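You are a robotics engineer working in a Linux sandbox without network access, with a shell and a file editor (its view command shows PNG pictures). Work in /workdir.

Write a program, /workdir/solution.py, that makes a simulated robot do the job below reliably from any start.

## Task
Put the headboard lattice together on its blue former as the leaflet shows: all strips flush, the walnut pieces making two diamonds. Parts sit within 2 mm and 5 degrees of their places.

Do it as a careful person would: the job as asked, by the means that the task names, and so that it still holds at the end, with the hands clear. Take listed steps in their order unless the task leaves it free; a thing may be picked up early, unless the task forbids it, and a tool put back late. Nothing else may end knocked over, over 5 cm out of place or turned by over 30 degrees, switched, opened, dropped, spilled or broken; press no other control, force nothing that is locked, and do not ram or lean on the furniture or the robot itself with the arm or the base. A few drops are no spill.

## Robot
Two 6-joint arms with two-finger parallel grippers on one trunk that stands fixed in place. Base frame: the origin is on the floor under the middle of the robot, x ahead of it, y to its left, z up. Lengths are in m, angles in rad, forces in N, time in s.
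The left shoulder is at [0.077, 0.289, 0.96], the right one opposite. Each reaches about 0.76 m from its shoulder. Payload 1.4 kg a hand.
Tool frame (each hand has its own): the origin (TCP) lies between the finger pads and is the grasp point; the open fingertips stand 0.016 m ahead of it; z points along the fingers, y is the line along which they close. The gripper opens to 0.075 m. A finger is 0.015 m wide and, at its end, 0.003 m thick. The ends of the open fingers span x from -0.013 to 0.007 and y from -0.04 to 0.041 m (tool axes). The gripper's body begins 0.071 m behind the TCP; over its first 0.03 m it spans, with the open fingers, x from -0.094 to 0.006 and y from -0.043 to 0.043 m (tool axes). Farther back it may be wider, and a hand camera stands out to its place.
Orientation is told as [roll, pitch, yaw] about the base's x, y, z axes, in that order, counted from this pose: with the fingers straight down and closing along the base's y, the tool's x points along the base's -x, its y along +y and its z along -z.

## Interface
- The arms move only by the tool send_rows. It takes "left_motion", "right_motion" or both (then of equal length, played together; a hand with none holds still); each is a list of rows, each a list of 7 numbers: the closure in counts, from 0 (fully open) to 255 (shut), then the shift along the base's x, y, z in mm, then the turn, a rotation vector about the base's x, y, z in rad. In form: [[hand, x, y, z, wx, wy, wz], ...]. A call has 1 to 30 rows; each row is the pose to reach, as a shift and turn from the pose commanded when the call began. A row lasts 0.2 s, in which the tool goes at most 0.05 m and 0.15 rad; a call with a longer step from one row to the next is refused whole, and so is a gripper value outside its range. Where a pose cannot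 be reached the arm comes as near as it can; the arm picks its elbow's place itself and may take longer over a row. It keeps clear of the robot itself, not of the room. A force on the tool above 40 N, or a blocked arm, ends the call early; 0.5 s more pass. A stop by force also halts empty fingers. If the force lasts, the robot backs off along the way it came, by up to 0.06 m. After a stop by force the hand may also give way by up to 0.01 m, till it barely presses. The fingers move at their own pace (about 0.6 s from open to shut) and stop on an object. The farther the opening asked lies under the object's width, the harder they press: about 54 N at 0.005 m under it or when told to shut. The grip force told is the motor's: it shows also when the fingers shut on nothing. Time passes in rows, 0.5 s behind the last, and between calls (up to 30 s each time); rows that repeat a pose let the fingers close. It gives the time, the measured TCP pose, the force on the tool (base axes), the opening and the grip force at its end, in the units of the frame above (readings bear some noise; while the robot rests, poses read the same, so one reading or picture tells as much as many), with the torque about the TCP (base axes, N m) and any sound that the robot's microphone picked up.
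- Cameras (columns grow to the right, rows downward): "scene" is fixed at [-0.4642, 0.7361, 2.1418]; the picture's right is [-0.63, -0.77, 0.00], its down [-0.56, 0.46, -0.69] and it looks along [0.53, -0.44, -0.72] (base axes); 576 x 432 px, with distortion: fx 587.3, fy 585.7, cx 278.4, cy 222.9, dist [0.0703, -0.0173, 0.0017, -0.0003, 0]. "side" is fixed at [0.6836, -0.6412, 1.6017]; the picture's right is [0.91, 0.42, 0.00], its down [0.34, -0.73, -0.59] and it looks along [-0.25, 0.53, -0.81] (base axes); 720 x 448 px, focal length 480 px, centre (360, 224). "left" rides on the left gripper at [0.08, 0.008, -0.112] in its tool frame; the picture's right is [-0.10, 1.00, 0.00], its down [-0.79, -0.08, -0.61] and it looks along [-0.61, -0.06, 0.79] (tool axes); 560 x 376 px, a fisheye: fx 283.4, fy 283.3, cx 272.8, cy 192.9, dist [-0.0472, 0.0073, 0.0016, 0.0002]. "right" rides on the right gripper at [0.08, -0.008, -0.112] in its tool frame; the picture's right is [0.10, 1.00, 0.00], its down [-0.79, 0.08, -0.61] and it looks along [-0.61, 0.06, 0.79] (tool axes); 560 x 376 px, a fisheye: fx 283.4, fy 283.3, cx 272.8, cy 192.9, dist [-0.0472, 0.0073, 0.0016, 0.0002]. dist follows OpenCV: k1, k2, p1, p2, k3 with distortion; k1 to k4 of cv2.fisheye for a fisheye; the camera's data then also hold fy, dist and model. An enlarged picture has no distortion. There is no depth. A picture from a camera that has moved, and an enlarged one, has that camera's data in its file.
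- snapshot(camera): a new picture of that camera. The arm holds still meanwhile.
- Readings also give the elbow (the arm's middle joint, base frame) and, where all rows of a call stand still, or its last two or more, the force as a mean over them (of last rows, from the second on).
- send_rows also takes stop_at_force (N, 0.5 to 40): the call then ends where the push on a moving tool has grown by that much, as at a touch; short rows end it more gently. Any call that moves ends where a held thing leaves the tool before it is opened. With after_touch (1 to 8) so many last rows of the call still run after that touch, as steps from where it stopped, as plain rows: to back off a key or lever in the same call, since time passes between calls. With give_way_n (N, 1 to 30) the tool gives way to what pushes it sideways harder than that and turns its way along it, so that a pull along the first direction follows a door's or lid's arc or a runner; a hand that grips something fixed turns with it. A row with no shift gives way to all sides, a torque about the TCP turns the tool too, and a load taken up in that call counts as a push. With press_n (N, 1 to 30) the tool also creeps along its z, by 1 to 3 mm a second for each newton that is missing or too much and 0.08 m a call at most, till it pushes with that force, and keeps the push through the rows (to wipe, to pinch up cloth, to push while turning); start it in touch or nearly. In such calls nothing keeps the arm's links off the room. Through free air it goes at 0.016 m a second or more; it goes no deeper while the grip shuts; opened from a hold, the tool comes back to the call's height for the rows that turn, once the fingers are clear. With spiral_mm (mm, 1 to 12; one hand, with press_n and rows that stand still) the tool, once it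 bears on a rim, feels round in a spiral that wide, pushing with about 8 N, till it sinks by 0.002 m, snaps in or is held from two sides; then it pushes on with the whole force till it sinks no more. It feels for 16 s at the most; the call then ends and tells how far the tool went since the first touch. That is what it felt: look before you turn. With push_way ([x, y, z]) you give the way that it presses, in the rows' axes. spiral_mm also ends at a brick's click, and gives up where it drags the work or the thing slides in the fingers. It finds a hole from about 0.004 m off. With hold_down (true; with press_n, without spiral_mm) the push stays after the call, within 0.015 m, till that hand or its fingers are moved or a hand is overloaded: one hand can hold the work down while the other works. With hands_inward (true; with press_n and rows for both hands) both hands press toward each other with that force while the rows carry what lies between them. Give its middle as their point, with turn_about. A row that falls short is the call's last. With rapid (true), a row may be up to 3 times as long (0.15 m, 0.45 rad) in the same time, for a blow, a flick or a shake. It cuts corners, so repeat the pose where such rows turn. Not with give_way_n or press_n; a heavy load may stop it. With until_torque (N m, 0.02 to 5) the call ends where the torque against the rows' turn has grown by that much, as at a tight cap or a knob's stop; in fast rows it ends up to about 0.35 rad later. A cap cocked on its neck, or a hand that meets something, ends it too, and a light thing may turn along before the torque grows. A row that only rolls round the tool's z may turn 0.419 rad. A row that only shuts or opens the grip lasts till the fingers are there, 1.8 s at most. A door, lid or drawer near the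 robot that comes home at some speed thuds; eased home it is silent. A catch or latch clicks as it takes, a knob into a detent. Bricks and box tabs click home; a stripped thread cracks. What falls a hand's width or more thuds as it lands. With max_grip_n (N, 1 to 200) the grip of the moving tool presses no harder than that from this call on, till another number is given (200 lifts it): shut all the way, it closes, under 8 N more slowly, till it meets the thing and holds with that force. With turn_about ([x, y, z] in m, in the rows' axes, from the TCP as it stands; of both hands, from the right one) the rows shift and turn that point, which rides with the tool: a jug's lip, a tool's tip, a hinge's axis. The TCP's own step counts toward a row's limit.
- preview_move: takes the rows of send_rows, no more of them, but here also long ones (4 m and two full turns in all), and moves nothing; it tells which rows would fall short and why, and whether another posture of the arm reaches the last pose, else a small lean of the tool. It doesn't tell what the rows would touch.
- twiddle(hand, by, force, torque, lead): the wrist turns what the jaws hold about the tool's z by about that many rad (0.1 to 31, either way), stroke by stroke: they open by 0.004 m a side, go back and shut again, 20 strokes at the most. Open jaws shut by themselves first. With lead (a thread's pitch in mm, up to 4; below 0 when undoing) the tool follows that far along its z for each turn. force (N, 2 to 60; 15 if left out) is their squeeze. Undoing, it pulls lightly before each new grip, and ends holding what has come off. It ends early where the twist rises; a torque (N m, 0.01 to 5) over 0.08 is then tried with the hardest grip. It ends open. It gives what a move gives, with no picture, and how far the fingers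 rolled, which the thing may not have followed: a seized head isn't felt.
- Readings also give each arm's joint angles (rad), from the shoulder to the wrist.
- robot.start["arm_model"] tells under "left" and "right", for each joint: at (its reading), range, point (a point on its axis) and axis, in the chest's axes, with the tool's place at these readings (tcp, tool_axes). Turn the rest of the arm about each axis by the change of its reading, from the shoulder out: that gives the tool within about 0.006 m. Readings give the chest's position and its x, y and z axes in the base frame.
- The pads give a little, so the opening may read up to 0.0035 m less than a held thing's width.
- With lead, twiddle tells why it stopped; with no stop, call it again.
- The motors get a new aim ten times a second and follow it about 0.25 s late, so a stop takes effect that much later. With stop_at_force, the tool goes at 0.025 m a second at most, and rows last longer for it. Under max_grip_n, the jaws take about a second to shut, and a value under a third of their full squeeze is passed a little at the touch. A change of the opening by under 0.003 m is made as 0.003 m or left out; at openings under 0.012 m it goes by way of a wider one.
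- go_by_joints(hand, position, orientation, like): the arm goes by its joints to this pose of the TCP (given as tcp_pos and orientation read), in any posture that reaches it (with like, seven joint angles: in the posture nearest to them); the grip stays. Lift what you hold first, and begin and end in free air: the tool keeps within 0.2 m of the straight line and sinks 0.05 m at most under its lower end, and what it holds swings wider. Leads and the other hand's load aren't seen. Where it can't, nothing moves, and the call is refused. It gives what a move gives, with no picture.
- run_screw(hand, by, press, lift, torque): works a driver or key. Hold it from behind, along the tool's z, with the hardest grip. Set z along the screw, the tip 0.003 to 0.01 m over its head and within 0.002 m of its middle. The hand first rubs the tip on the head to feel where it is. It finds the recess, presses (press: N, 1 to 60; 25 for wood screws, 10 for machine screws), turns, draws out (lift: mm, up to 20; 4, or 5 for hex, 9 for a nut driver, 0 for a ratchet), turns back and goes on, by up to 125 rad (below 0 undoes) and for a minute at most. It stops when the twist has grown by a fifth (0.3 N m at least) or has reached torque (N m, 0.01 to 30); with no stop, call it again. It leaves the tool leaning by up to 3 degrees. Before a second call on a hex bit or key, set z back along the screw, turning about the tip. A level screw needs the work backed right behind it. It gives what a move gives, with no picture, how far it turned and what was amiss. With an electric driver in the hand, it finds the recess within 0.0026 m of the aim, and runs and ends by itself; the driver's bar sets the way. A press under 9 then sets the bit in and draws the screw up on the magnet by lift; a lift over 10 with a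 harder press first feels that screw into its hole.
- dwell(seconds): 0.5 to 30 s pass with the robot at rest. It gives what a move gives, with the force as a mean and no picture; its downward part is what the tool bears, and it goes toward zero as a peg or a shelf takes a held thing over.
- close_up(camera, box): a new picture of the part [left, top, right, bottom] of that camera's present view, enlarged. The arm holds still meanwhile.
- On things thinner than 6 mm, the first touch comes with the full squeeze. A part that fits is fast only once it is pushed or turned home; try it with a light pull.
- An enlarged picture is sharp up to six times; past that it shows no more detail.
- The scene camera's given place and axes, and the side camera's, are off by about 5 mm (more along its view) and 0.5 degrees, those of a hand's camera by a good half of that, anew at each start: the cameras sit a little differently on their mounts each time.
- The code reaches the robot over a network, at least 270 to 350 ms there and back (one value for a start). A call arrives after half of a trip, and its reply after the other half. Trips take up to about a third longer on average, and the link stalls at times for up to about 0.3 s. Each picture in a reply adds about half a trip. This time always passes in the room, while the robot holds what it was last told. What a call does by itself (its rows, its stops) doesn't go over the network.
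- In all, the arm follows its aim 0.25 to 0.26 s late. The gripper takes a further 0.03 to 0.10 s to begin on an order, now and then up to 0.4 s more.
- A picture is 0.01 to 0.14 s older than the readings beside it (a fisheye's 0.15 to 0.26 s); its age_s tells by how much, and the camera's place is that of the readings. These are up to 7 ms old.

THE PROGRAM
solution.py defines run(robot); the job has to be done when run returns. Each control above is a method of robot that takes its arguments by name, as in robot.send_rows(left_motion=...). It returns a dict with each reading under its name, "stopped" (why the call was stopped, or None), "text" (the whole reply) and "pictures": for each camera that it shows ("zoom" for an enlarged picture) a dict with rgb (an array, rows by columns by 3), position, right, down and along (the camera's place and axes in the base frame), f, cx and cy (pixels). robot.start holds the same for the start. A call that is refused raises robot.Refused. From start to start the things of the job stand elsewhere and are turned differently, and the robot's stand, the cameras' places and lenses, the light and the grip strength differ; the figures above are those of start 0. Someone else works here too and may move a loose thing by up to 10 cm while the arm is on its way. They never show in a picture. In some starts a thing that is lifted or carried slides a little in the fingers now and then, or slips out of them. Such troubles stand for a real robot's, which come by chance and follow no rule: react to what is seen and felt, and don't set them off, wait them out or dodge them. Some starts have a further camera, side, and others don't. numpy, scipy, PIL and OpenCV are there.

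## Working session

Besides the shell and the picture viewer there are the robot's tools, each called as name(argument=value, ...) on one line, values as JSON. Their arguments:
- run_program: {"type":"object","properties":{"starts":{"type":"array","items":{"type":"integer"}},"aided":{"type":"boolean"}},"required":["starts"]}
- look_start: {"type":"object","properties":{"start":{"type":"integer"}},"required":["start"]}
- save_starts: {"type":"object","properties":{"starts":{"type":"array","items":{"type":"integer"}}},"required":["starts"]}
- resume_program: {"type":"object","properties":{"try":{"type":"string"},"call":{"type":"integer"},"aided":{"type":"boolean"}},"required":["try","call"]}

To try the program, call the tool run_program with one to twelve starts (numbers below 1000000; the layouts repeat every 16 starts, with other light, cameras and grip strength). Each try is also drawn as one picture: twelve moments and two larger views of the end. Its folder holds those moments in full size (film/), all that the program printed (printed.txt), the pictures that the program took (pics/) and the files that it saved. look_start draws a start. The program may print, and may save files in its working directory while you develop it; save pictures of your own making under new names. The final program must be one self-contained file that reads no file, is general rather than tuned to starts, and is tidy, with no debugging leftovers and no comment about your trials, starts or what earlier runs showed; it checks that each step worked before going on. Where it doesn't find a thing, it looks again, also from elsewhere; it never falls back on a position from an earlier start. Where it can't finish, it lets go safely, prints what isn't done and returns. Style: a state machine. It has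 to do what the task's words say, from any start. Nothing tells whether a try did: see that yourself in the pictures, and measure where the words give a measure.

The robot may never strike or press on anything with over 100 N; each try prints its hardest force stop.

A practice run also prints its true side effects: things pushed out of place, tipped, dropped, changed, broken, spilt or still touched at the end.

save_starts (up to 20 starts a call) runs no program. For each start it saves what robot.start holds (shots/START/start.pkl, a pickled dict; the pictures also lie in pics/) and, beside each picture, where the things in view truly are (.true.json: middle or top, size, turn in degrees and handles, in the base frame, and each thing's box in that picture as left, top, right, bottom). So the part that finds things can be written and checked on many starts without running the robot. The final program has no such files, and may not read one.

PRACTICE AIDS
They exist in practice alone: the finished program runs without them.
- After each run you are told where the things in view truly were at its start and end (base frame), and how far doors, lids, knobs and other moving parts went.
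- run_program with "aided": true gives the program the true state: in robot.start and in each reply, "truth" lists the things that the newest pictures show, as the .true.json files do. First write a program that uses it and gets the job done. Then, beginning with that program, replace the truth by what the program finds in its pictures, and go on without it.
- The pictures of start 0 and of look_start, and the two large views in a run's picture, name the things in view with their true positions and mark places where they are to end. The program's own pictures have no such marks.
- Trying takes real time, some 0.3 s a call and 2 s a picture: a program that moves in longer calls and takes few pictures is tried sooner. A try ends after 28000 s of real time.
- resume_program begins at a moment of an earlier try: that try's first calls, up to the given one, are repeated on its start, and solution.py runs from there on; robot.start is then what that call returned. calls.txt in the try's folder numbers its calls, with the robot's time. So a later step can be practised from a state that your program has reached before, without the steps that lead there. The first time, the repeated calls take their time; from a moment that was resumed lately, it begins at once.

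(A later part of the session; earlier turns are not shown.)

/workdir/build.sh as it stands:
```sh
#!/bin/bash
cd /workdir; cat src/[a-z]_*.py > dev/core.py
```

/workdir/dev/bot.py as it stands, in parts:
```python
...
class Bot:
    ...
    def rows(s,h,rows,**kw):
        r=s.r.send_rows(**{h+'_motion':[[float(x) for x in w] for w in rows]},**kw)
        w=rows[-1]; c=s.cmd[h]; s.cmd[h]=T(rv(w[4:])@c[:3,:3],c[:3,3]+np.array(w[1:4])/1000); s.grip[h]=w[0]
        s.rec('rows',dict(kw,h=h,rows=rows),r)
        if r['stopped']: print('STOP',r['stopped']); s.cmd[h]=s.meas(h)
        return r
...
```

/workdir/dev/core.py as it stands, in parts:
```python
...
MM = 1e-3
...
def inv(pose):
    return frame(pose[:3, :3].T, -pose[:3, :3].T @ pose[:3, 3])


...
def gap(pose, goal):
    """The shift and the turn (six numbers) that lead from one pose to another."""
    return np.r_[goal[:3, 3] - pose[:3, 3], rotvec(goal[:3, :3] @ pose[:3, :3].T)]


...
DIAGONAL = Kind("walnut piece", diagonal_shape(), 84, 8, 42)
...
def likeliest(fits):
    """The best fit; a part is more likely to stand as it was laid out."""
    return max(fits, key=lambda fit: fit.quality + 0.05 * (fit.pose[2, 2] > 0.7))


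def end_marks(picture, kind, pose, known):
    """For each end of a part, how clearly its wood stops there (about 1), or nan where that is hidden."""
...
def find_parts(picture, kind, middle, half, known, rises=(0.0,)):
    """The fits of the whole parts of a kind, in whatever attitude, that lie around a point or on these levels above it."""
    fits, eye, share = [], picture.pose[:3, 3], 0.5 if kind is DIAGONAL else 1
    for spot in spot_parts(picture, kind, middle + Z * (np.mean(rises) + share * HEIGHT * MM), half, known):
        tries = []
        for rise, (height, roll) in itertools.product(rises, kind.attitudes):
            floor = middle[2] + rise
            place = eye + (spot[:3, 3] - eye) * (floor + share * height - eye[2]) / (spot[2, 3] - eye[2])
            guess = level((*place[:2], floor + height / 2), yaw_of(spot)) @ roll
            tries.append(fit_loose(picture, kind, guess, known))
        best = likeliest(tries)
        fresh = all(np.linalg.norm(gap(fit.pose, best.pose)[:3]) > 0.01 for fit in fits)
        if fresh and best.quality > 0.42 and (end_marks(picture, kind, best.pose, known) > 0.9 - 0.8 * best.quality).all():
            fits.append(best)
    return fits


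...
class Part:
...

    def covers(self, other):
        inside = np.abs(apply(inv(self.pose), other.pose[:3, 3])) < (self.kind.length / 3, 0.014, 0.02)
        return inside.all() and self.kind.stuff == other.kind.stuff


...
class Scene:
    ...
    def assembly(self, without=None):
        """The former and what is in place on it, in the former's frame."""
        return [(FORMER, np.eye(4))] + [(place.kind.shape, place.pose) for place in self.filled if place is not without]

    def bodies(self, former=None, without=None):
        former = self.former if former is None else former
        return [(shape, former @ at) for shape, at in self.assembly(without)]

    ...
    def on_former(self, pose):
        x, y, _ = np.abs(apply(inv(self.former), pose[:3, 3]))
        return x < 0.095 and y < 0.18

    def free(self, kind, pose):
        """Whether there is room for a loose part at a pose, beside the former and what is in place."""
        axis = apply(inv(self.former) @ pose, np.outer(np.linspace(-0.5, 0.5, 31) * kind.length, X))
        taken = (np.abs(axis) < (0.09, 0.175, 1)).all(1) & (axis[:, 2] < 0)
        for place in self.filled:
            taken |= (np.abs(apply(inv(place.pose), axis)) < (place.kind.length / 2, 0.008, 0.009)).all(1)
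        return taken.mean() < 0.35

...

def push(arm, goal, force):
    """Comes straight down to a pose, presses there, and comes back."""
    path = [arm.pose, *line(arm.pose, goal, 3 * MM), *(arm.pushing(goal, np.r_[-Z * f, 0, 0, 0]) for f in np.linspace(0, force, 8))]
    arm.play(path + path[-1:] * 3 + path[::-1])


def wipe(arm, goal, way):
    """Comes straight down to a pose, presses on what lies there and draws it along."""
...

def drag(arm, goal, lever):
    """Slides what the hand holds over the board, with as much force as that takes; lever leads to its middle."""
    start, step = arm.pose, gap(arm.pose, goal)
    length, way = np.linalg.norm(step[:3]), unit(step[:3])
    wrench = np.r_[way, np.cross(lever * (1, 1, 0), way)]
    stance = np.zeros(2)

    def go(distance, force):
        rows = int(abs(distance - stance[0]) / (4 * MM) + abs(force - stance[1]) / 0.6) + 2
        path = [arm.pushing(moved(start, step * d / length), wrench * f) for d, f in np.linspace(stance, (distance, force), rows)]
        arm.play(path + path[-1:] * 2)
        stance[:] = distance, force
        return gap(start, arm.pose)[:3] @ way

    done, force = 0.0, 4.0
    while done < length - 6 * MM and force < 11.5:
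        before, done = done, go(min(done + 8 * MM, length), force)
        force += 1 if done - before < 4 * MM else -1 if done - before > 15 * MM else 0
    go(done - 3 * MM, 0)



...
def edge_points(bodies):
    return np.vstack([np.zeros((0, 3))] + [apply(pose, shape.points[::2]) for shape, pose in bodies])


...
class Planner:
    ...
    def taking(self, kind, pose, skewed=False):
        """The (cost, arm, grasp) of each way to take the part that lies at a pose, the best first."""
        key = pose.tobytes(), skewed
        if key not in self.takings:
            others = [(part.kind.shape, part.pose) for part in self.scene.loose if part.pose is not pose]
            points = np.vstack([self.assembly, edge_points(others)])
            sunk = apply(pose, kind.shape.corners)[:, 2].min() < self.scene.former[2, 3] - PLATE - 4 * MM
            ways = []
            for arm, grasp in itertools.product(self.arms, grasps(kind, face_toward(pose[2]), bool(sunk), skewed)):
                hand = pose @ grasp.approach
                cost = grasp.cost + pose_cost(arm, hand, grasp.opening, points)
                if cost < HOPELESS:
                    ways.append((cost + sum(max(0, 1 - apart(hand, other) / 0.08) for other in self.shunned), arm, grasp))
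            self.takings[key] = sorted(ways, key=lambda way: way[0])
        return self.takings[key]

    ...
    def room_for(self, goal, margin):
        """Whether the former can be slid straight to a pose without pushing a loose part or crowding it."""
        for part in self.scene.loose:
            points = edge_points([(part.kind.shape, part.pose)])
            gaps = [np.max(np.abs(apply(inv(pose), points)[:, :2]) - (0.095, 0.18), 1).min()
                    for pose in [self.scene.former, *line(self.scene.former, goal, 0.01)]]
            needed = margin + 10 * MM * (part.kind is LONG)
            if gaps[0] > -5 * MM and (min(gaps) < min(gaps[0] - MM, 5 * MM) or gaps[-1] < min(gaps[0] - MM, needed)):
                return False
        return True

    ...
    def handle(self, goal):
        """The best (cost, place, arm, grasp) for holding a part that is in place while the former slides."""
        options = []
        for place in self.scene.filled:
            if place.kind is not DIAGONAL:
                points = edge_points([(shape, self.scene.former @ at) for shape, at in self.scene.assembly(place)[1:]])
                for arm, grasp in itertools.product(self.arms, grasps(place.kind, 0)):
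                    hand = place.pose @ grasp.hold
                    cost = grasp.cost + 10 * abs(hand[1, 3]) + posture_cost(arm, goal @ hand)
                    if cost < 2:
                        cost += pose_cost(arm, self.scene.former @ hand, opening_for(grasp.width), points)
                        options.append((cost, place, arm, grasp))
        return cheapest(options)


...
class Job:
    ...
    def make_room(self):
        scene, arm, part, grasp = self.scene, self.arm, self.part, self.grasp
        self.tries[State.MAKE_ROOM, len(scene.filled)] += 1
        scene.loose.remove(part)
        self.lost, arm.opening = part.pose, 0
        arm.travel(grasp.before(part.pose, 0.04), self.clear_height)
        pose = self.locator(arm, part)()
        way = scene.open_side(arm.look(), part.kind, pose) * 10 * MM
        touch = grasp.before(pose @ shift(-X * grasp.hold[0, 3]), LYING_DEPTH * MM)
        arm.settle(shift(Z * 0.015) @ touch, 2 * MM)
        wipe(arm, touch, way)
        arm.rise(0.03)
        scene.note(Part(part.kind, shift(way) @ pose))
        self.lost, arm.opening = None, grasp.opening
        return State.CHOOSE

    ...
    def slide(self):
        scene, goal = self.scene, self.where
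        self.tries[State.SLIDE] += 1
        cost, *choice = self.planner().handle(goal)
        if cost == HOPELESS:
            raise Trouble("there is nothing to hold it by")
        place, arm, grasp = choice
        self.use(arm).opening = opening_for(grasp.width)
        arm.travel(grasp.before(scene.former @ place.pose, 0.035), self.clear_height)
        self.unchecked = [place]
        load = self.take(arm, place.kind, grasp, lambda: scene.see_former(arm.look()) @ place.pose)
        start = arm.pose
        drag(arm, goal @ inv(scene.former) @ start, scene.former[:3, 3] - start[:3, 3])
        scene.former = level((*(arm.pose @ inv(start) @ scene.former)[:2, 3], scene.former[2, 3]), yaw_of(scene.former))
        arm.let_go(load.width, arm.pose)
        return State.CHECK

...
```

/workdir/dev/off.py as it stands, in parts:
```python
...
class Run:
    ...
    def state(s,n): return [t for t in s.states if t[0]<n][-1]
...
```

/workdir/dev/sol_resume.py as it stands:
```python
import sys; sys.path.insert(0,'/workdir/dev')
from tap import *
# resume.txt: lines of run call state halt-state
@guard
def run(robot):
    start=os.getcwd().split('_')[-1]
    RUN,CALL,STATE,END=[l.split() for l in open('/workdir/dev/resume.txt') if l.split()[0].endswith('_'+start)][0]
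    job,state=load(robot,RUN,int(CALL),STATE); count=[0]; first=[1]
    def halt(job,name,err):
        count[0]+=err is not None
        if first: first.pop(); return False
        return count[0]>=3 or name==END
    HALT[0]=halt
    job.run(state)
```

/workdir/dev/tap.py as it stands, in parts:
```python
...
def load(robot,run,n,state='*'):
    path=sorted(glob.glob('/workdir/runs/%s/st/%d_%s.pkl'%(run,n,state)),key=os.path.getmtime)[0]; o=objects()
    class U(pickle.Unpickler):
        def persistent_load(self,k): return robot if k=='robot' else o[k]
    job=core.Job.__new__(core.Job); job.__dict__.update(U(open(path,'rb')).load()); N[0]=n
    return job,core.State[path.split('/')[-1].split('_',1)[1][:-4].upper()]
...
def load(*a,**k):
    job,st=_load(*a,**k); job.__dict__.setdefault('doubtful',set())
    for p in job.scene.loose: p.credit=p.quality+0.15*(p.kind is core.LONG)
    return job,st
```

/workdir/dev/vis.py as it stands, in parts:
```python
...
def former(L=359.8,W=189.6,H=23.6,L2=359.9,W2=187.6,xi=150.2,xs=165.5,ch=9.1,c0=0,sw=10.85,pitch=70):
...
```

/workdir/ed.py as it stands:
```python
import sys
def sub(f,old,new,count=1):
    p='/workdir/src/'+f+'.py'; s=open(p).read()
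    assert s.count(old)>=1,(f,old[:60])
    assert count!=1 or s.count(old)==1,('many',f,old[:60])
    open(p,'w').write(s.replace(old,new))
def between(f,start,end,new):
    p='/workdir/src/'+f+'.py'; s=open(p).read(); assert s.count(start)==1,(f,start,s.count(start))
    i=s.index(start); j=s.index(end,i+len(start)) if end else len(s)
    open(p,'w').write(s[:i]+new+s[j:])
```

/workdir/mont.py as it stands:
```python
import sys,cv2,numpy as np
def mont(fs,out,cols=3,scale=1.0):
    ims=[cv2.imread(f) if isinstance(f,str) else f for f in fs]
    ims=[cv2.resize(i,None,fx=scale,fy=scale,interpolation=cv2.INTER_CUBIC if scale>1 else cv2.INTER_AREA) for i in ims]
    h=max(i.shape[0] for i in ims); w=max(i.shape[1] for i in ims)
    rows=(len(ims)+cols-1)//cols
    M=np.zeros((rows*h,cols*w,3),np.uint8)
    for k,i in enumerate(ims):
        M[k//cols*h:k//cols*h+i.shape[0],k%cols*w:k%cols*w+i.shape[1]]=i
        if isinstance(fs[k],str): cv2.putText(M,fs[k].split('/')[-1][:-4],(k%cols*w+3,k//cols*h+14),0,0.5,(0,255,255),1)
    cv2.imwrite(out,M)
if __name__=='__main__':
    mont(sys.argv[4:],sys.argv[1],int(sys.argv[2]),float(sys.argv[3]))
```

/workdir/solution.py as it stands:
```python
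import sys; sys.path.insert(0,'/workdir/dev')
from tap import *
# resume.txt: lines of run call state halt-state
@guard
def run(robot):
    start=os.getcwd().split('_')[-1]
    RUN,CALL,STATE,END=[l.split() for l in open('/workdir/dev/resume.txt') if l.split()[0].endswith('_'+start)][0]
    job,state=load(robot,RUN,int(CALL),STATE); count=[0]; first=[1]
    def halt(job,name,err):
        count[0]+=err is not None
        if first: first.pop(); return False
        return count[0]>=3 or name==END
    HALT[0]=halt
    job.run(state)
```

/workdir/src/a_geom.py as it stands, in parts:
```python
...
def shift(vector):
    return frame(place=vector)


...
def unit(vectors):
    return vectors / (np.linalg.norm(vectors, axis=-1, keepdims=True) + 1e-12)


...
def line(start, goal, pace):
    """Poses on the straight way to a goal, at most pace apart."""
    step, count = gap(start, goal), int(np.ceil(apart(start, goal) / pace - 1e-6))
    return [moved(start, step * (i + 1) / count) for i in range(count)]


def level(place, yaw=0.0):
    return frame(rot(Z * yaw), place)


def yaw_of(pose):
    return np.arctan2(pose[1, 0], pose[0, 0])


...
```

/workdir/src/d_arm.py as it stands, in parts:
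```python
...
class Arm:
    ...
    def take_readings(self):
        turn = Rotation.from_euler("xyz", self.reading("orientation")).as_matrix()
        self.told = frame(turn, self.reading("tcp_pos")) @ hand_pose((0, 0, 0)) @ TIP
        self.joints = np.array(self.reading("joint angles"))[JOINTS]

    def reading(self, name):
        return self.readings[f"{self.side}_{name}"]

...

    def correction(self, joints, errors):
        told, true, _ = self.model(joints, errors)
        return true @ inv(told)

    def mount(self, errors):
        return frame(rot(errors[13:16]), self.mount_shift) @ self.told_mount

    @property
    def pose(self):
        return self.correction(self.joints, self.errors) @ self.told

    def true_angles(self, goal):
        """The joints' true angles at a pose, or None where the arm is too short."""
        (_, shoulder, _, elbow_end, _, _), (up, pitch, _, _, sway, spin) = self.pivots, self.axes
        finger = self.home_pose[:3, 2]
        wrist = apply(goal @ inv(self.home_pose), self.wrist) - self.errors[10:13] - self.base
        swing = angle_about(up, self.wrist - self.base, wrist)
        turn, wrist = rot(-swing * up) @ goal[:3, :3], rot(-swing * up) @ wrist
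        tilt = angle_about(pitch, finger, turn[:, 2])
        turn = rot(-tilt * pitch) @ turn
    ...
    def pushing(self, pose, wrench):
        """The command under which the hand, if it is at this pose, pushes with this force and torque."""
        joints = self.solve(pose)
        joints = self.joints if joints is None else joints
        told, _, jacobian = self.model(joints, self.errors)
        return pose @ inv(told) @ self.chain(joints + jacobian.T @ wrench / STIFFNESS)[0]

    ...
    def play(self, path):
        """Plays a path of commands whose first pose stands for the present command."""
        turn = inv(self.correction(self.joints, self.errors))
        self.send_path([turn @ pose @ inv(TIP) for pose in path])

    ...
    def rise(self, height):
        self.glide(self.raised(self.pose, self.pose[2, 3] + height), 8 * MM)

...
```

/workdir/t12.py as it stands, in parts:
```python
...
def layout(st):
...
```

View /workdir/v/a.png

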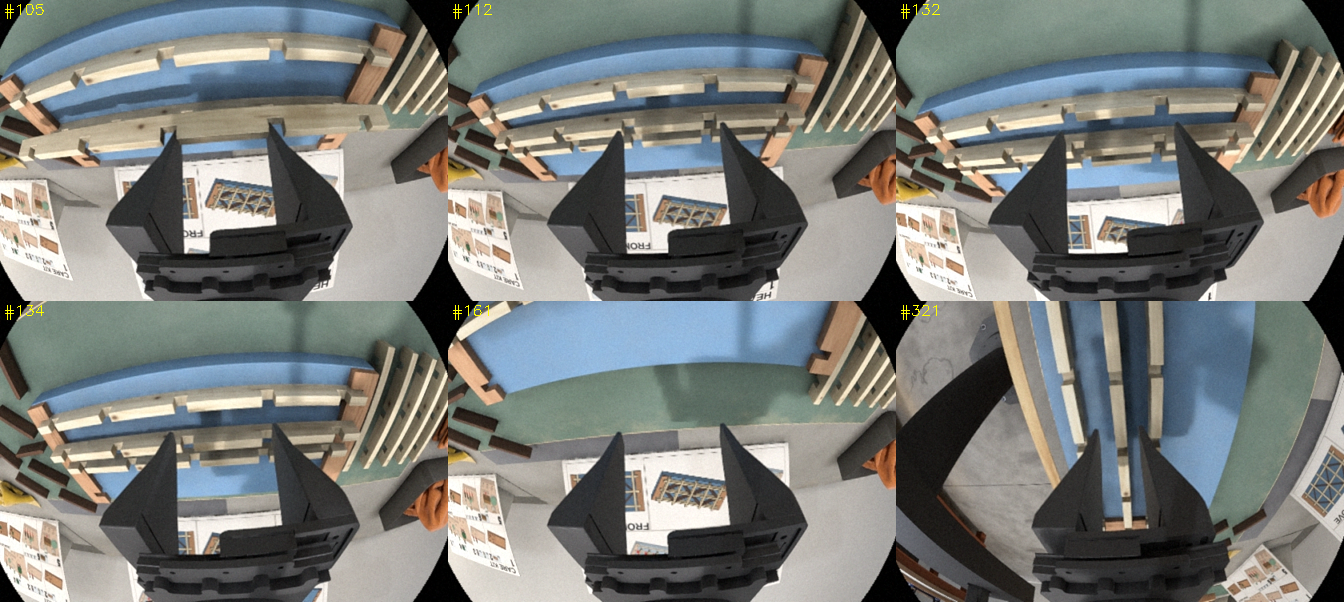

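```bash
cd /workdir && python - <<'E'
from ed import *
sub('i_job','''        scene.former = level((*(arm.pose @ inv(start) @ scene.former)[:2, 3], scene.former[2, 3]), yaw_of(scene.former))
''','''        scene.slid(gap(scene.former, arm.pose @ inv(start) @ scene.former)[:3] * (1, 1, 0))
''')
sub('f_scene','''    def free(self, kind, pose):''','''    def slid(self, way):
        for part in self.loose:
            part.pose = shift(way * self.on_former(part.pose)) @ part.pose
        self.former = shift(way) @ self.former

    def free(self, kind, pose):''')
sub('c_vision','''    return max(fits, key=lambda fit: fit.quality + 0.05 * (fit.pose[2, 2] > 0.7))''',
'''    return max(fits, key=lambda fit: fit.quality + np.interp(fit.pose[2, 2], (-1, 0, 1), (-0.1, 0, 0.05)))''')
sub('c_vision','''        if fresh and best.quality > 0.42 and (end_marks(picture, kind, best.pose, known) > 0.9 - 0.8 * best.quality).all():
            fits.append(best)''','''        marks = np.nan_to_num(end_marks(picture, kind, best.pose, known), nan=0.3 * (len(rises) > 1))
        if fresh and best.quality > 0.42 and (marks > 0.9 - 0.8 * best.quality).all():
            fits.append(best)''')
sub('h_plan','''                points = edge_points([(shape, self.scene.former @ at) for shape, at in self.scene.assembly(place)[1:]])
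''','''                points = edge_points(self.scene.bodies(without=place)[1:] + [part.body for part in self.scene.loose])
''')
sub('h_plan','''            others = [(part.kind.shape, part.pose) for part in self.scene.loose if part.pose is not pose]
            points = np.vstack([self.assembly, edge_points(others)])
''','''            others = [part.body for part in self.scene.loose if part.pose is not pose]
            points = np.vstack([self.assembly, edge_points(others)])
''')
sub('h_plan','''edge_points([(part.kind.shape, part.pose)])''','''edge_points([part.body])''')
sub('f_scene','''    def covers(self, other):''','''    @property
    def body(self):
        return self.kind.shape, self.pose

    def covers(self, other):''')
E
./build.sh; grep -v found runs/035_start17/out.txt | cut -c1-140 | sed -n 1,40p; cat t26.py
```

```text
#470 MAKE_ROOM right t0
#472  part  q 0.75 0.6 3.0 -0.8 | 0.2 -0.2 0.8 
#477 CHOOSE 1.4s walnut piece [500 -376 738 y-3 up-0.0] along 26 dir [ 0.2  1.  -0. ]
#477 PICK right t1173
#479  part  q 0.63 0.6 3.3 10.9 | 0.3 -0.3 2.3 
#482  part  q 0.80 -0.4 -0.8 0.4 | 0.1 0.1 1.4 
#486 TROUBLE in pick : the fingers do not get down beside the walnut piece
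#486 RECOVER right t1190
#487 SURVEY right t1192
#491 MAKE_ROOM right t1204
#493  part  q 0.81 -1.9 4.5 -1.4 | -0.2 -0.2 0.1 
#499 CHOOSE 1.7s walnut piece [497 -376 735 y-3 up-0.0] along -26 dir [ 0.6  0.8 -0. ]
#499 PICK right t1227
#501  part  q 0.81 5.4 3.5 7.2 | -0.1 0.7 -1.6 
#504  part  q 0.78 0.2 -0.2 1.4 | -0.0 -0.4 -0.2 
#509  took  w 18.8 -2.3 0.0 0.0 | 0.0 -0.3 0.0
#511 HAND_OVER right t1246
#514  part  q 0.84 -0.9 -3.3 -2.5 | 0.8 0.1 0.0 
#517  part  q 0.97 0.4 0.3 0.9 | -0.8 1.2 -0.6 
#520  took  w 7.0 -0.3 0.0 -0.3 | 0.0 -0.1 0.0
#524 LAY_DOWN left t1275 walnut piece at x 35, y 105
#532 CHOOSE 0.2s walnut piece [432 109 793 y-43 up1.0] along 0 dir [ 0.3  0.  -1. ]
#532 PICK left t1296
#534  part  q 0.98 -0.5 1.2 -1.5 | -0.1 1.2 0.7 
#537  part  q 0.83 -0.1 0.3 -0.0 | 0.1 -0.1 0.1 
#540  took  w 7.0 -0.2 0.0 1.6 | 0.0 -0.2 0.0
#542 SEAT left t1310 walnut piece at x 35, y 105
#544  look  x-10.7 A -0.7  46.6 B -3.0  53.2 r -0.3  q 0.81 0.81 dF [ 0.1 -0.6 -1.3] dH 0.2 -0.1 0.1 | -0.1 0.1 0.1
#548  play  x -0.1 A -0.1   3.1 B  0.5   3.9 r -0.2  f  1.9  1.1  0.1
#549  play  x -0.5 A -0.0  -0.2 B  0.1  -0.5 r  0.3  f  0.8  0.4  2.1
#552 CHECK left t1340
#554  place walnut piece at x 35, y 105 [-0.9  0.1] q 0.91 0.92
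#554 SLIDE left t1342
#562  took  w 9.1 2.6 0.0 1.4 | 0.0 0.2 0.0
  former [611 13 762 y3 up1.0]
#580 CHECK left t1395
#582  place short strip at x 0, y 0 [-0.1 -0.4] q 0.93 0.93
#582 INSPECT left t1397
#584  place long strip at x 0, y 0 [-0.1  0. ] q 0.91 0.91
#584 INSPECT left t1400
import sys; sys.path.insert(0,'/workdir/dev')
from off import *
R=Run(sys.argv[1]); a,b=int(sys.argv[2]),int(sys.argv[3])
m,_,name=R.state(a); job,_=tap.load(R,os.path.basename(R.d),m,name); arm=job.arm
F=[f for f in stream(R.d+'/fits.pkl') if a<=f['n']<=b]; last=max(f['n'] for f in F); f=max([f for f in F if f['n']==last],key=lambda f:f['q'])
goal=f['pose']@job.grasp.approach; print('opening',job.grasp.opening)
for k in range(m+1,b+1):
    nm,kw,r=R.calls[k]
    if nm=='send_rows':
        arm.readings.update(r); arm.take_readings()
        if k>=a:
            g=gap(goal,arm.pose); P=f['pose'][:3,:3]
            print(k,len(list(kw.values())[0]),'miss',P.T@g[:3]*1000,np.degrees(P.T@g[3:]),'w %.1f'%(arm.reading('gripper_width')*1000),'f',P.T@np.array(r.get(arm.side+'_mean force',r[arm.side+'_wrist_force'])),arm.joints)
```

```bash
cd /workdir && python - <<'E'
import sys; sys.path.insert(0,'/workdir/dev')
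from off import *
R=Run('035:17')
job,_=tap.load(R,'035_start17',470,'make_room'); arm=job.arm
for k in range(471,510):
    nm,kw,r=R.calls[k]
    if nm=='send_rows' and 'right_motion' in kw:
        arm.readings.update(r); arm.take_readings(); rows=np.array(kw['right_motion'])
        print(k,len(rows),'pose',arm.pose[:3,3]*1000,'w %.1f'%(arm.reading('gripper_width')*1000),'f',np.array(r.get('right_mean force',r['right_wrist_force'])),'min z row',rows[:,3].min().round(1),'last',rows[-1,1:4])
E
python dev/show.py 035:17 3 0.8 0 - 472 473 479 493 494 501
```

```text
471 11 pose [ 527.1 -368.6  782.7] w 0.0 f [ 0.6 -0.1  0.2] min z row -176.4 last [  82.6  -62.4 -176.4]
474 8 pose [ 496.2 -364.   750.7] w 0.0 f [ 2.  -1.  -0.9] min z row -25.2 last [-25.5   2.1 -25.2]
475 3 pose [ 499.7 -366.   757.3] w 0.0 f [ 0.2  0.4 -0.5] min z row 3.6 last [ 4.2 -2.2  7.1]
476 25 pose [ 501.6 -378.8  743.7] w 0.0 f [ 0.3  0.3 -0.4] min z row -22.8 last [  0.6 -10.3 -14.3]
477 5 pose [ 501.2 -379.2  771.6] w 0.0 f [-0.1  0.9 -1.1] min z row 7.6 last [-0.2 -0.  30.2]
478 13 pose [ 529.1 -376.8  780.1] w 30.0 f [-0.1  0.3  0.1] min z row -0.5 last [24.8  1.2 -0.5]
480 7 pose [ 527.7 -366.6  749.2] w 30.0 f [-4.3  1.   0.6] min z row -28.2 last [ -0.   10.  -28.2]
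481 2 pose [ 528.4 -366.5  750.9] w 30.0 f [-5.8  0.8 -0.2] min z row 2.2 last [ 0.4 -0.1  2.2]
483 5 pose [ 528.  -366.4  738.8] w 30.0 f [-0.4  0.   3.2] min z row -19.1 last [ -1.6   0.6 -19.1]
484 2 pose [ 528.1 -366.1  738.8] w 27.0 f [-1.9  0.2  2.7] min z row 0.0 last [0. 0. 0.]
485 3 pose [ 528.  -366.3  738.4] w 26.9 f [1.4 0.4 7. ] min z row -7.2 last [-1.1 -0.1 -7.2]
486 3 pose [ 527.9 -366.   738.2] w 26.9 f [-0.1 -0.6  7. ] min z row -6.8 last [-1.   0.1 -6.8]
487 8 pose [ 518.4 -364.2  751.6] w 27.0 f [-0.7 -0.9  0.1] min z row 5.7 last [-4.5  0.2 39.9]
488 22 pose [ 462.3 -287.4  934.6] w 13.0 f [-2.6 -0.7 -0.9] min z row 17.2 last [-60.5  84.1 179.2]
490 16 pose [ 427.1 -293.   953.4] w 13.0 f [-0.7  0.4 -0.9] min z row 0.2 last [-33.  -11.8  18.6]
492 18 pose [ 473.3 -363.1  784.5] w 0.0 f [ 0.3  0.4 -0.3] min z row -179.4 last [  42.4  -69.5 -179.4]
495 8 pose [ 494.8 -365.1  756.1] w 0.0 f [-3.8  0.4  1.4] min z row -27.0 last [ 24.   -3.4 -27. ]
496 2 pose [ 499.3 -367.4  758.4] w 0.0 f [-1.4  0.4  0. ] min z row 1.6 last [ 2.5 -0.9  1.6]
497 2 pose [ 498.8 -365.9  758.1] w 0.0 f [ 0.4  0.4 -0.1] min z row -0.6 last [-1.8  1.4 -0.6]
498 27 pose [ 495.6 -378.1  741.5] w 0.0 f [-1.6  0.   0. ] min z row -26.5 last [ -2.  -10.7 -14.9]
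499 5 pose [ 493.4 -377.3  766.3] w 0.0 f [-0.2  0.3 -0.8] min z row 7.6 last [-0.1  0.  30.4]
500 12 pose [ 474.7 -374.1  778.7] w 30.0 f [-0.2 -0.6 -0.5] min z row 4.7 last [-21.7   3.2   4.7]
502 6 pose [ 475.  -365.9  750.9] w 30.0 f [-0.3 -0.1  1.6] min z row -27.5 last [  1.7   7.  -27.5]
503 2 pose [ 476.  -367.2  751.7] w 30.0 f [-0.9 -0.8  1.6] min z row 1.3 last [ 1.4 -1.1  1.3]
505 5 pose [ 480.7 -367.9  742.4] w 30.0 f [-3.7  0.9  6.5] min z row -19.8 last [  0.2   0.6 -19.8]
506 2 pose [ 482.9 -368.2  741.9] w 26.9 f [-2.7  0.   5.6] min z row 0.0 last [0. 0. 0.]
507 3 pose [ 478.3 -370.   733.5] w 26.9 f [-4.5 -0.5  7.9] min z row -9.5 last [-6.1  2.2 -9.5]
508 2 pose [ 478.3 -369.7  733.5] w 26.7 f [-3.4 -1.3  7.4] min z row -1.3 last [-1.6  3.6 -1.3]
509 2 pose [ 479.2 -367.3  733.7] w 18.8 f [-0.7 -0.4  4.2] min z row 0.0 last [0. 0. 0.]
```

View /workdir/v/a.png

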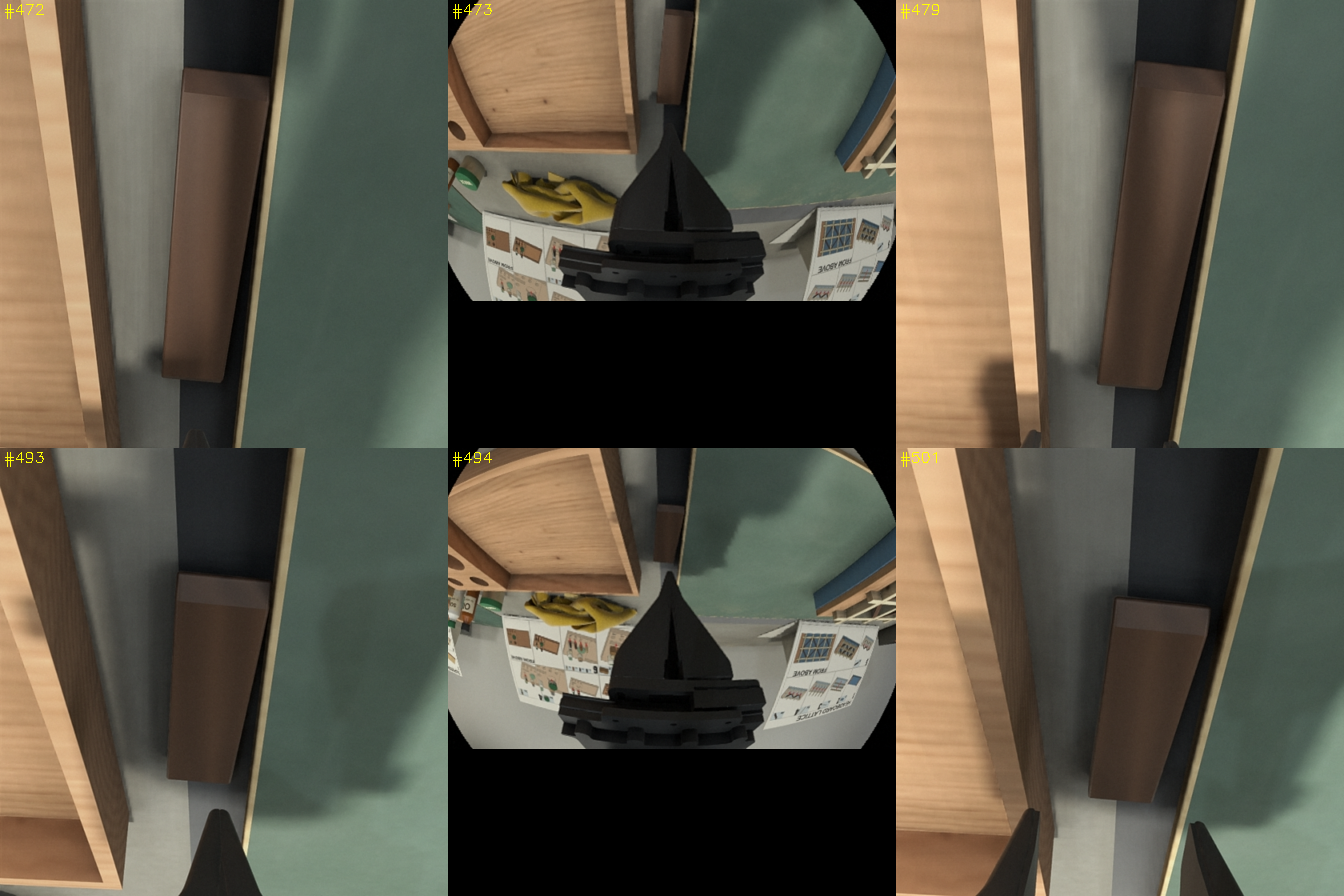

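```bash
cd /workdir && python - <<'E'
from ed import *
between('g_seat','def push(arm, goal, force):','def drag(','''def push(arm, goal, force, way=np.zeros(3)):
    """Comes straight down to a pose, presses there, draws what it presses on along a way, and comes back."""
    above, command = arm.pose, arm.pushing(goal, np.r_[-Z * force, 0, 0, 0])
    arm.play([above, *line(above, goal, 3 * MM), *line(goal, command, 3 * MM), command, command])
    start = arm.pose
    for _ in range(12):
        if gap(start, arm.pose)[:3] @ way < way @ way:
            before, command = command, shift(unit(way) * 4 * MM) @ command
            arm.play([before, *line(before, command, 2 * MM), command])
    arm.play([command, *line(command, shift(Z * 0.015) @ arm.pose, 3 * MM)])


''')
sub('i_job','''        wipe(arm, touch, way)
        arm.rise(0.03)
''','''        push(arm, touch, 6, way)
        arm.rise(0.025)
''')
sub('i_job','''part.kind, pose) * 10 * MM''','''part.kind, pose) * 8 * MM''')
E
./build.sh; cp dev/sol_resume.py solution.py; cat > dev/resume.txt <<'E'
033_start17 470 choose hand_over
E
```

```text
(no output)
```

resume_program(try="033_start17", call=470)

```text
start 17: the program ran to its end; ended at 1262 s after 51 calls; force stops 0; side effects: la brace4 is still touched; picture: runs/036_start17/film.png
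truly, at the start (base frame, m): long lattice strip middle [0.4, 0.0, 0.749], turned -90.0 degrees; long lattice strip middle [0.441, 0.0, 0.749], turned -90.0 degrees; long lattice strip middle [0.482, 0.0, 0.749], turned -90.0 degrees; short lattice strip middle [0.55, 0.216, 0.749], turned -90.0 degrees; short lattice strip middle [0.55, 0.256, 0.749], turned -90.0 degrees; short lattice strip middle [0.55, 0.296, 0.749], turned -90.0 degrees; short lattice strip middle [0.55, 0.336, 0.749], turned -90.0 degrees; short lattice strip middle [0.55, 0.376, 0.749], turned -90.0 degrees; walnut diagonal middle [0.427, -0.294, 0.749], turned -89.0 degrees; walnut diagonal middle [0.616, -0.344, 0.749], turned 9.0 degrees; walnut diagonal middle [0.49, -0.296, 0.749], turned 0.0 degrees; walnut diagonal middle [0.384, -0.258, 0.749], turned -83.0 degrees; walnut diagonal middle [0.497, -0.373, 0.734], turned -4.0 degrees; walnut diagonal middle [0.448, -0.199, 0.749], turned -9.0 degrees; walnut diagonal middle [0.689, -0.225, 0.749], turned 171.0 degrees; walnut diagonal middle [0.695, -0.296, 0.749], turned 6.0 degrees
truly, at the end (base frame, m): long lattice strip middle [0.556, 0.014, 0.774], turned -89.0 degrees; long lattice strip middle [0.416, 0.011, 0.774], turned -89.0 degrees; long lattice strip middle [0.486, 0.013, 0.774], turned -89.0 degrees; short lattice strip middle [0.489, -0.128, 0.774], turned -89.0 degrees; short lattice strip middle [0.486, 0.013, 0.774], turned -89.0 degrees; short lattice strip middle [0.485, 0.082, 0.774], turned -89.0 degrees; short lattice strip middle [0.488, -0.058, 0.774], turned -89.0 degrees; short lattice strip middle [0.483, 0.152, 0.774], turned -89.0 degrees; walnut diagonal middle [0.523, -0.092, 0.774], turned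 46.0 degrees; walnut diagonal middle [0.448, 0.117, 0.774], turned 46.0 degrees; walnut diagonal middle [0.453, -0.093, 0.774], turned -44.0 degrees; walnut diagonal middle [0.451, -0.024, 0.774], turned 46.0 degrees; walnut diagonal middle [0.484, -0.372, 0.754], turned -4.0 degrees; walnut diagonal middle [0.45, 0.047, 0.774], turned -44.0 degrees; walnut diagonal middle [0.522, -0.021, 0.774], turned 136.0 degrees; walnut diagonal middle [0.52, 0.048, 0.774], turned 46.0 degrees
Could not pick a part up: the fingers do not get down beside the walnut piece
```

```bash
cd /workdir && cat > t34.py <<'E'
import sys; sys.path.insert(0,'/workdir/dev')
from off import *
R=Run(sys.argv[1]); a,b=int(sys.argv[2]),int(sys.argv[3])
m,_,name=R.state(a); job,_=tap.load(R,os.path.basename(R.d),m,name)
for k in range(m+1,b+1):
    nm,kw,r=R.calls[k]
    if nm=='send_rows':
        arm=getattr(job,list(kw)[0][:-7]); arm.readings.update(r); arm.take_readings(); rows=np.array(list(kw.values())[0])
        if k>=a: print(k,len(rows),arm.pose[:3,3]*1000,'w %.1f'%(arm.reading('gripper_width')*1000),'f',np.array(r.get(arm.side+'_mean force',r[arm.side+'_wrist_force'])),'last',rows[-1,1:4])
E
grep -v found runs/036_start17/out.txt | cut -c1-140 | sed -n 1,30p; python t34.py 036:17 474 521
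```

```text
#470 MAKE_ROOM right t0
#472  part  q 0.72 0.8 2.9 -0.9 | 0.3 -0.2 0.6 
#482 CHOOSE 1.2s walnut piece [500 -374 738 y-3 up0.0] along 26 dir [ 0.2  1.  -0. ]
#482 PICK right t1180
#484  part  q 0.61 1.1 5.4 8.5 | 0.4 -0.5 2.3 
#487  part  q 0.70 0.5 1.8 -0.1 | -0.0 0.2 -1.7 
#491 TROUBLE in pick : the fingers do not get down beside the walnut piece
#491 RECOVER right t1196
#492 SURVEY right t1198
#496 MAKE_ROOM right t1210
#498  part  q 0.66 1.1 7.1 -3.2 | -0.0 4.3 -1.1 
#509 CHOOSE 1.5s walnut piece [499 -374 733 y-3 up-0.0] along -9 dir [ 0.6  0.8 -0. ]
#509 PICK right t1242
#511  part  q 0.70 4.5 3.5 6.7 | 0.0 0.1 -1.4 
#514  part  q 0.85 -1.8 -1.9 0.1 | 0.0 -0.2 0.6 
#519  took  w 18.8 -2.6 0.0 0.2 | 0.0 -0.4 -0.0
474 7 [ 496.7 -364.3  751.4] w 0.0 f [ 2.3 -0.4  0.1] last [-25.5   2.1 -24.3]
475 3 [ 500.  -366.   757.6] w 0.0 f [-0.2  0.5 -0.4] last [ 4.  -2.   6.5]
476 14 [ 496.6 -366.3  738.2] w 0.0 f [-0.   0.2  2.6] last [-10.9   1.8 -31.2]
477 3 [ 496.3 -367.9  738. ] w 0.0 f [-1.6  1.8  2.1] last [ 0.  -4.   0.1]
478 3 [ 496.4 -368.8  738.5] w 0.0 f [-1.6  1.5  1.6] last [ 0.  -4.   0.1]
479 3 [ 496.5 -372.8  738.3] w 0.0 f [-1.3  1.1  1.7] last [ 0.  -4.   0.1]
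480 3 [ 496.  -379.4  738.5] w 0.0 f [-2.3  0.3  0.4] last [ 0.  -4.   0.1]
481 10 [ 497.8 -380.7  754.1] w 0.0 f [ 1.2  0.4 -0.9] last [ 7.7  0.2 27.2]
482 5 [ 498.3 -380.6  778.5] w 0.0 f [ 0.2  0.  -0.5] last [-0.2  0.  25.1]
483 11 [ 528.3 -376.7  779.4] w 30.0 f [ 0.3 -0.5  0.9] last [27.8  4.7 -7.4]
485 7 [ 526.9 -366.9  747.8] w 30.0 f [-1.2  0.6  0. ] last [  1.2   9.  -29.4]
486 2 [ 530.4 -367.7  749.2] w 30.0 f [-2.  -1.3  0. ] last [ 1.8 -0.4  1.7]
488 6 [ 529.6 -368.3  738.8] w 30.0 f [ 1.5 -0.9  5.5] last [ -2.4  -0.  -21.2]
489 2 [ 530.  -367.6  738.9] w 27.0 f [ 1.5 -0.2  5.2] last [0. 0. 0.]
490 3 [ 529.9 -367.3  738.4] w 27.0 f [ 0.1 -0.4  7.6] last [ -1.5   0.3 -10.4]
491 3 [ 529.9 -367.1  737.9] w 27.0 f [-1.2  0.2 10.9] last [-1.4  0.1 -9.9]
492 8 [ 517.9 -366.3  740.6] w 27.0 f [ 0.5 -0.5  0.7] last [-6.9  0.1 39.5]
493 23 [ 463.8 -284.9  935.6] w 13.0 f [ 0.4 -0.2 -0.1] last [-58.9  88.1 191. ]
495 16 [ 423.8 -293.9  951.8] w 13.0 f [0.6 0.5 0. ] last [-34.6 -14.2  17.5]
497 18 [ 474.4 -362.7  785.5] w 0.0 f [0.  0.4 0.3] last [  45.2  -69.8 -177.3]
500 8 [ 498.  -366.8  755.3] w 0.0 f [-1.3 -0.2  0.9] last [ 24.7  -3.5 -30. ]
501 20 [ 498.7 -365.4  740.3] w 0.0 f [-1.6 -0.1  7.5] last [-27.9   5.  -37. ]
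502 3 [ 498.4 -367.8  740.5] w 0.0 f [0.2 1.4 8.9] last [-0.1 -4.   0.2]
503 3 [ 498.4 -368.4  740.2] w 0.0 f [-1.7  1.5  7.5] last [-0.1 -4.   0.2]
504 3 [ 498.3 -368.8  739.9] w 0.0 f [-1.4  2.2  7.2] last [-0.1 -4.   0.2]
505 3 [ 497.9 -369.6  740.1] w 0.0 f [-1.2  2.   6. ] last [-0.1 -4.   0.2]
506 3 [ 498.  -372.6  740.5] w 0.0 f [-0.7  2.5  4. ] last [-0.1 -4.   0.2]
507 3 [ 497.3 -379.5  740.6] w 0.0 f [0.  2.  4.2] last [-0.1 -4.   0.2]
508 17 [ 494.8 -380.8  749.8] w 0.0 f [ 0.9  0.4 -0.9] last [28.   5.7 36.9]
509 5 [ 495.5 -380.9  775.7] w 0.0 f [-0.9  0.4 -0.9] last [-0.1  0.  25.3]
510 11 [ 494.7 -372.3  774.8] w 30.0 f [-3.7  1.   1.8] last [-5.   7.6 -7.4]
512 6 [ 493.5 -368.9  751. ] w 30.0 f [-0.2 -0.2  1. ] last [ -0.2   5.  -25.2]
513 2 [ 494.4 -367.3  749.3] w 30.0 f [-0.1 -0.4  0.7] last [ 1.1  1.5 -1.2]
515 5 [ 496.2 -367.5  742.2] w 30.0 f [-4.3  0.2  6.2] last [ -1.7   0.4 -17.2]
516 2 [ 497.2 -367.6  742.1] w 26.9 f [-1.5  0.   3.2] last [0. 0. 0.]
517 3 [ 495.1 -370.1  733.5] w 26.9 f [-3.4  0.1  6.1] last [-4.   0.5 -9.9]
518 2 [ 495.2 -369.5  733.2] w 26.7 f [-4.  -0.9  7.2] last [-2.   2.8 -1.6]
519 2 [ 495.8 -367.3  733.2] w 18.8 f [-2.5  0.1  5.8] last [0. 0. 0.]
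520 6 [ 483.8 -363.7  753.8] w 18.8 f [-0.2 -0.2 -0.6] last [-0.1  0.1 40.5]
```

```bash
cd /workdir && for d in runs/0[23]*; do if grep -q -E "CHOOSE.*walnut.* up-?0\.[0-3]" $d/out.txt; then echo == $d; grep -v found $d/out.txt | grep -A6 -E "CHOOSE.*walnut.* up-?0\.[0-3]" | grep -E "CHOOSE|took|TROUBLE" | cut -c1-130 | head -8; fi; done 2>/dev/null | head -70; sed -n 1,40p t12.py
```

```text
== runs/033_start17
#457 CHOOSE 7.6s walnut piece [501 -366 737 y-1 up0.0] along -26 dir [ 0.3  1.  -0. ]
#465 TROUBLE in pick : the fingers do not get down beside the walnut piece
#470 CHOOSE 3.1s walnut piece [500 -365 741 y-3 up-0.0] along -9 dir [ 0.6  0.8 -0. ]
#479 TROUBLE in pick : the fingers do not get down beside the walnut piece
#484 CHOOSE 3.2s walnut piece [499 -365 740 y-3 up-0.0] along 9 dir [ 0.1  1.  -0. ]
#492 TROUBLE in pick : the fingers do not get down beside the walnut piece
#503 CHOOSE 3.1s walnut piece [500 -369 741 y-2 up-0.0] along 26 dir [ 0.1  1.  -0. ]
#512 TROUBLE in pick : the fingers do not get down beside the walnut piece
== runs/033_start18
#429 CHOOSE 3.6s walnut piece [278 -470 734 y-2 up0.0] along 9 dir [-0.2  1.  -0. ]
#438 TROUBLE in pick : the fingers do not get down beside the walnut piece
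#441 CHOOSE 1.1s walnut piece [277 -469 733 y-2 up0.0] along 26 dir [ 0.1  1.  -0. ]
#450  took  w 18.9 -1.1 0.0 -2.3 | 0.0 -0.1 -0.0
== runs/035_start17
#477 CHOOSE 1.4s walnut piece [500 -376 738 y-3 up-0.0] along 26 dir [ 0.2  1.  -0. ]
#486 TROUBLE in pick : the fingers do not get down beside the walnut piece
#499 CHOOSE 1.7s walnut piece [497 -376 735 y-3 up-0.0] along -26 dir [ 0.6  0.8 -0. ]
#509  took  w 18.8 -2.3 0.0 0.0 | 0.0 -0.3 0.0
== runs/036_start17
#482 CHOOSE 1.2s walnut piece [500 -374 738 y-3 up0.0] along 26 dir [ 0.2  1.  -0. ]
#491 TROUBLE in pick : the fingers do not get down beside the walnut piece
#509 CHOOSE 1.5s walnut piece [499 -374 733 y-3 up-0.0] along -9 dir [ 0.6  0.8 -0. ]
#519  took  w 18.8 -2.6 0.0 0.2 | 0.0 -0.4 -0.0
import sys,time,json,glob; sys.path.insert(0,'dev')
from core import *
import pickle
np.set_printoptions(precision=2,suppress=True,linewidth=200)
def layout(st):
    s=pickle.load(open('shots/%d/start.pkl'%st,'rb')); T={}
    for f in glob.glob('shots/%d/**/*.true.json'%st,recursive=True):
        j=json.load(open(f))
        for t in (j if isinstance(j,list) else j.get('things',j.get('truth'))):
            T[tuple(t['centre'])]=t
    loose=[]
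    for m,t in T.items():
        kind=LONG if 'long' in t['name'] else SHORT if 'short' in t['name'] else DIAGONAL
        yaw=t['yaw']*DEG+(np.pi/2 if kind is SHORT else 0)
        P=level(m,yaw)
        if kind is DIAGONAL and m[2] in (0.734,0.743): P=P@frame(rot(X*np.pi/2))
        loose.append((kind,P))
    L=max([p for k,p in loose if k is LONG],key=lambda p:p[0,3])
    return [Arm(None,dict(s),sd) for sd in('left','right')],level((L[0,3]+0.128,L[1,3],0.763)),loose
if __name__=='__main__':
    arms,F,loose=layout(0)
    for kind in (LONG,SHORT,DIAGONAL):
      print(kind.name)
      for xc in (0.42,0.44,0.46,0.48,0.51,0.56):
        out=[]
        for y0 in (-0.15,-0.05,0.05):
            F=level((xc,y0,0.763)); fixed=[(FORMER,F)]+[(k.shape,F@p) for k in (LONG,SHORT,DIAGONAL)[:(LONG,SHORT,DIAGONAL).index(kind)] for p in PLACES[k]]
            pl=Planner(arms,kind,F,fixed,[]); o=''
            for place in PLACES[kind]:
                c=[min(g.cost+pl.setting(a,g.hold,g.width,place)[0] for g in grasps(kind,0,0.013 if kind is DIAGONAL else .0095) if g.hold[0,2]>=-1e-6 or kind is LONG) for a in arms]
                o+=' %s%.1f'%('LR'[int(np.argmin(c))],min(c))+('*' if max(c)<1.5 else ' ')
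            out.append(o)
        print(xc,'|'.join(out))
```

```bash
cd /workdir && python - <<'E'
import sys; sys.path.insert(0,'.')
from t12 import *
for st in range(16):
    arms,F,loose=layout(st)
    for k,p in loose:
        if k is DIAGONAL and abs(p[2,3]-0.749)>0.0005: print(st,'F %.2f %.2f'%tuple(F[:2,3]),p[:3,3],'rel',(p[:2,3]-F[:2,3]),'yaw %.0f'%np.degrees(yaw_of(p)))
E
python t34.py 033:18 430 451; python dev/show.py 033:18 3 0.8 0 - 431 434 446
```

```text
1 F 0.61 0.00 [ 0.5  -0.37  0.73] rel [-0.11 -0.37] yaw -4
2 F 0.46 -0.10 [ 0.26 -0.48  0.73] rel [-0.2  -0.38] yaw 176
5 F 0.51 -0.15 [ 0.51 -0.54  0.74] rel [ 0.   -0.39] yaw 64
5 F 0.51 -0.15 [ 0.27 -0.45  0.74] rel [-0.24 -0.3 ] yaw 41
6 F 0.56 0.05 [ 0.56 -0.32  0.74] rel [ 0.   -0.37] yaw 165
7 F 0.51 0.00 [ 0.36 -0.37  0.74] rel [-0.15 -0.37] yaw -180
7 F 0.51 0.00 [ 0.53 -0.39  0.74] rel [ 0.02 -0.39] yaw 147
7 F 0.51 0.00 [ 0.6  -0.36  0.75] rel [ 0.09 -0.36] yaw 110
8 F 0.56 0.00 [ 0.44 -0.38  0.73] rel [-0.12 -0.38] yaw 167
8 F 0.56 0.00 [ 0.62 -0.39  0.74] rel [ 0.06 -0.39] yaw 145
9 F 0.56 -0.10 [ 0.74 -0.4   0.74] rel [ 0.18 -0.3 ] yaw -40
9 F 0.56 -0.10 [ 0.44 -0.48  0.73] rel [-0.12 -0.38] yaw 175
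10 F 0.46 -0.05 [ 0.48 -0.42  0.74] rel [ 0.02 -0.37] yaw -7
11 F 0.61 -0.05 [ 0.49 -0.43  0.74] rel [-0.12 -0.38] yaw -179
11 F 0.61 -0.05 [ 0.65 -0.43  0.74] rel [ 0.04 -0.38] yaw -146
13 F 0.56 -0.10 [ 0.51 -0.47  0.73] rel [-0.05 -0.37] yaw 2
13 F 0.56 -0.10 [ 0.66 -0.46  0.74] rel [ 0.1  -0.36] yaw 81
14 F 0.56 -0.10 [ 0.47 -0.47  0.74] rel [-0.09 -0.37] yaw -3
14 F 0.56 -0.10 [ 0.37 -0.47  0.74] rel [-0.19 -0.37] yaw 180
14 F 0.56 -0.10 [ 0.63 -0.48  0.74] rel [ 0.07 -0.38] yaw -53
15 F 0.51 -0.10 [ 0.3  -0.48  0.74] rel [-0.21 -0.38] yaw -167
15 F 0.51 -0.10 [ 0.46 -0.47  0.74] rel [-0.05 -0.37] yaw 1
430 27 [ 288.  -468.9  774.1] w 30.2 f [-0.1  0.   0.5] last [-231.6 -402.4  -33.5]
432 6 [ 284.9 -472.6  751.8] w 30.2 f [-0.4  1.5  2.4] last [ -0.1  -4.7 -23.3]
433 2 [ 284.8 -471.4  750. ] w 30.2 f [0.1 1.8 2.2] last [ 1.7 -0.8 -1.9]
435 6 [ 284.6 -469.8  741. ] w 30.1 f [-0.6  1.4 10.5] last [  1.3  -1.1 -20.2]
436 2 [ 284.7 -471.1  740. ] w 26.8 f [-0.6  2.3  6.6] last [0. 0. 0.]
437 3 [ 283.7 -470.5  737.6] w 26.3 f [ 0.8  2.5 11.4] last [ 1.6 -1.6 -9.9]
438 3 [ 283.6 -470.7  736.4] w 26.0 f [-0.8  4.  17.6] last [ 2.5 -2.1 -7.6]
439 8 [ 293.  -474.1  744.1] w 26.9 f [-0.8  1.5 -0.9] last [ 8.6 -1.7 39.2]
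440 24 [ 285.6 -433.6  953.1] w 13.0 f [ 1.7  0.  -0.2] last [-21.9  54.3 204.1]
442 24 [ 300.8 -472.3  770.7] w 30.0 f [-0.1  0.4  0.4] last [  17.5  -42.7 -187.3]
444 5 [ 303.9 -470.1  748.2] w 30.0 f [-0.7 -1.   0. ] last [  4.5   0.4 -20.9]
445 2 [ 305.8 -471.1  748. ] w 30.0 f [-1.3  0.2  0. ] last [ 1.3 -1.5  1. ]
447 5 [ 306.9 -471.2  732.5] w 29.9 f [ 0.5 -0.6  2.3] last [ -0.6   0.  -18.4]
448 2 [ 306.5 -471.2  732.1] w 29.8 f [-0.7  1.5  5.4] last [-1.4 -0.3 -2.8]
449 2 [ 306.4 -471.4  732. ] w 29.8 f [-0.2  2.5  5. ] last [-1.1 -0.3 -2.4]
450 2 [ 306.8 -473.   731.7] w 18.9 f [-0.4  1.2  5.1] last [0. 0. 0.]
451 6 [ 302.6 -471.3  761.1] w 18.9 f [-0.8  0.7 -0.4] last [ 0.5 -0.3 40.1]
```

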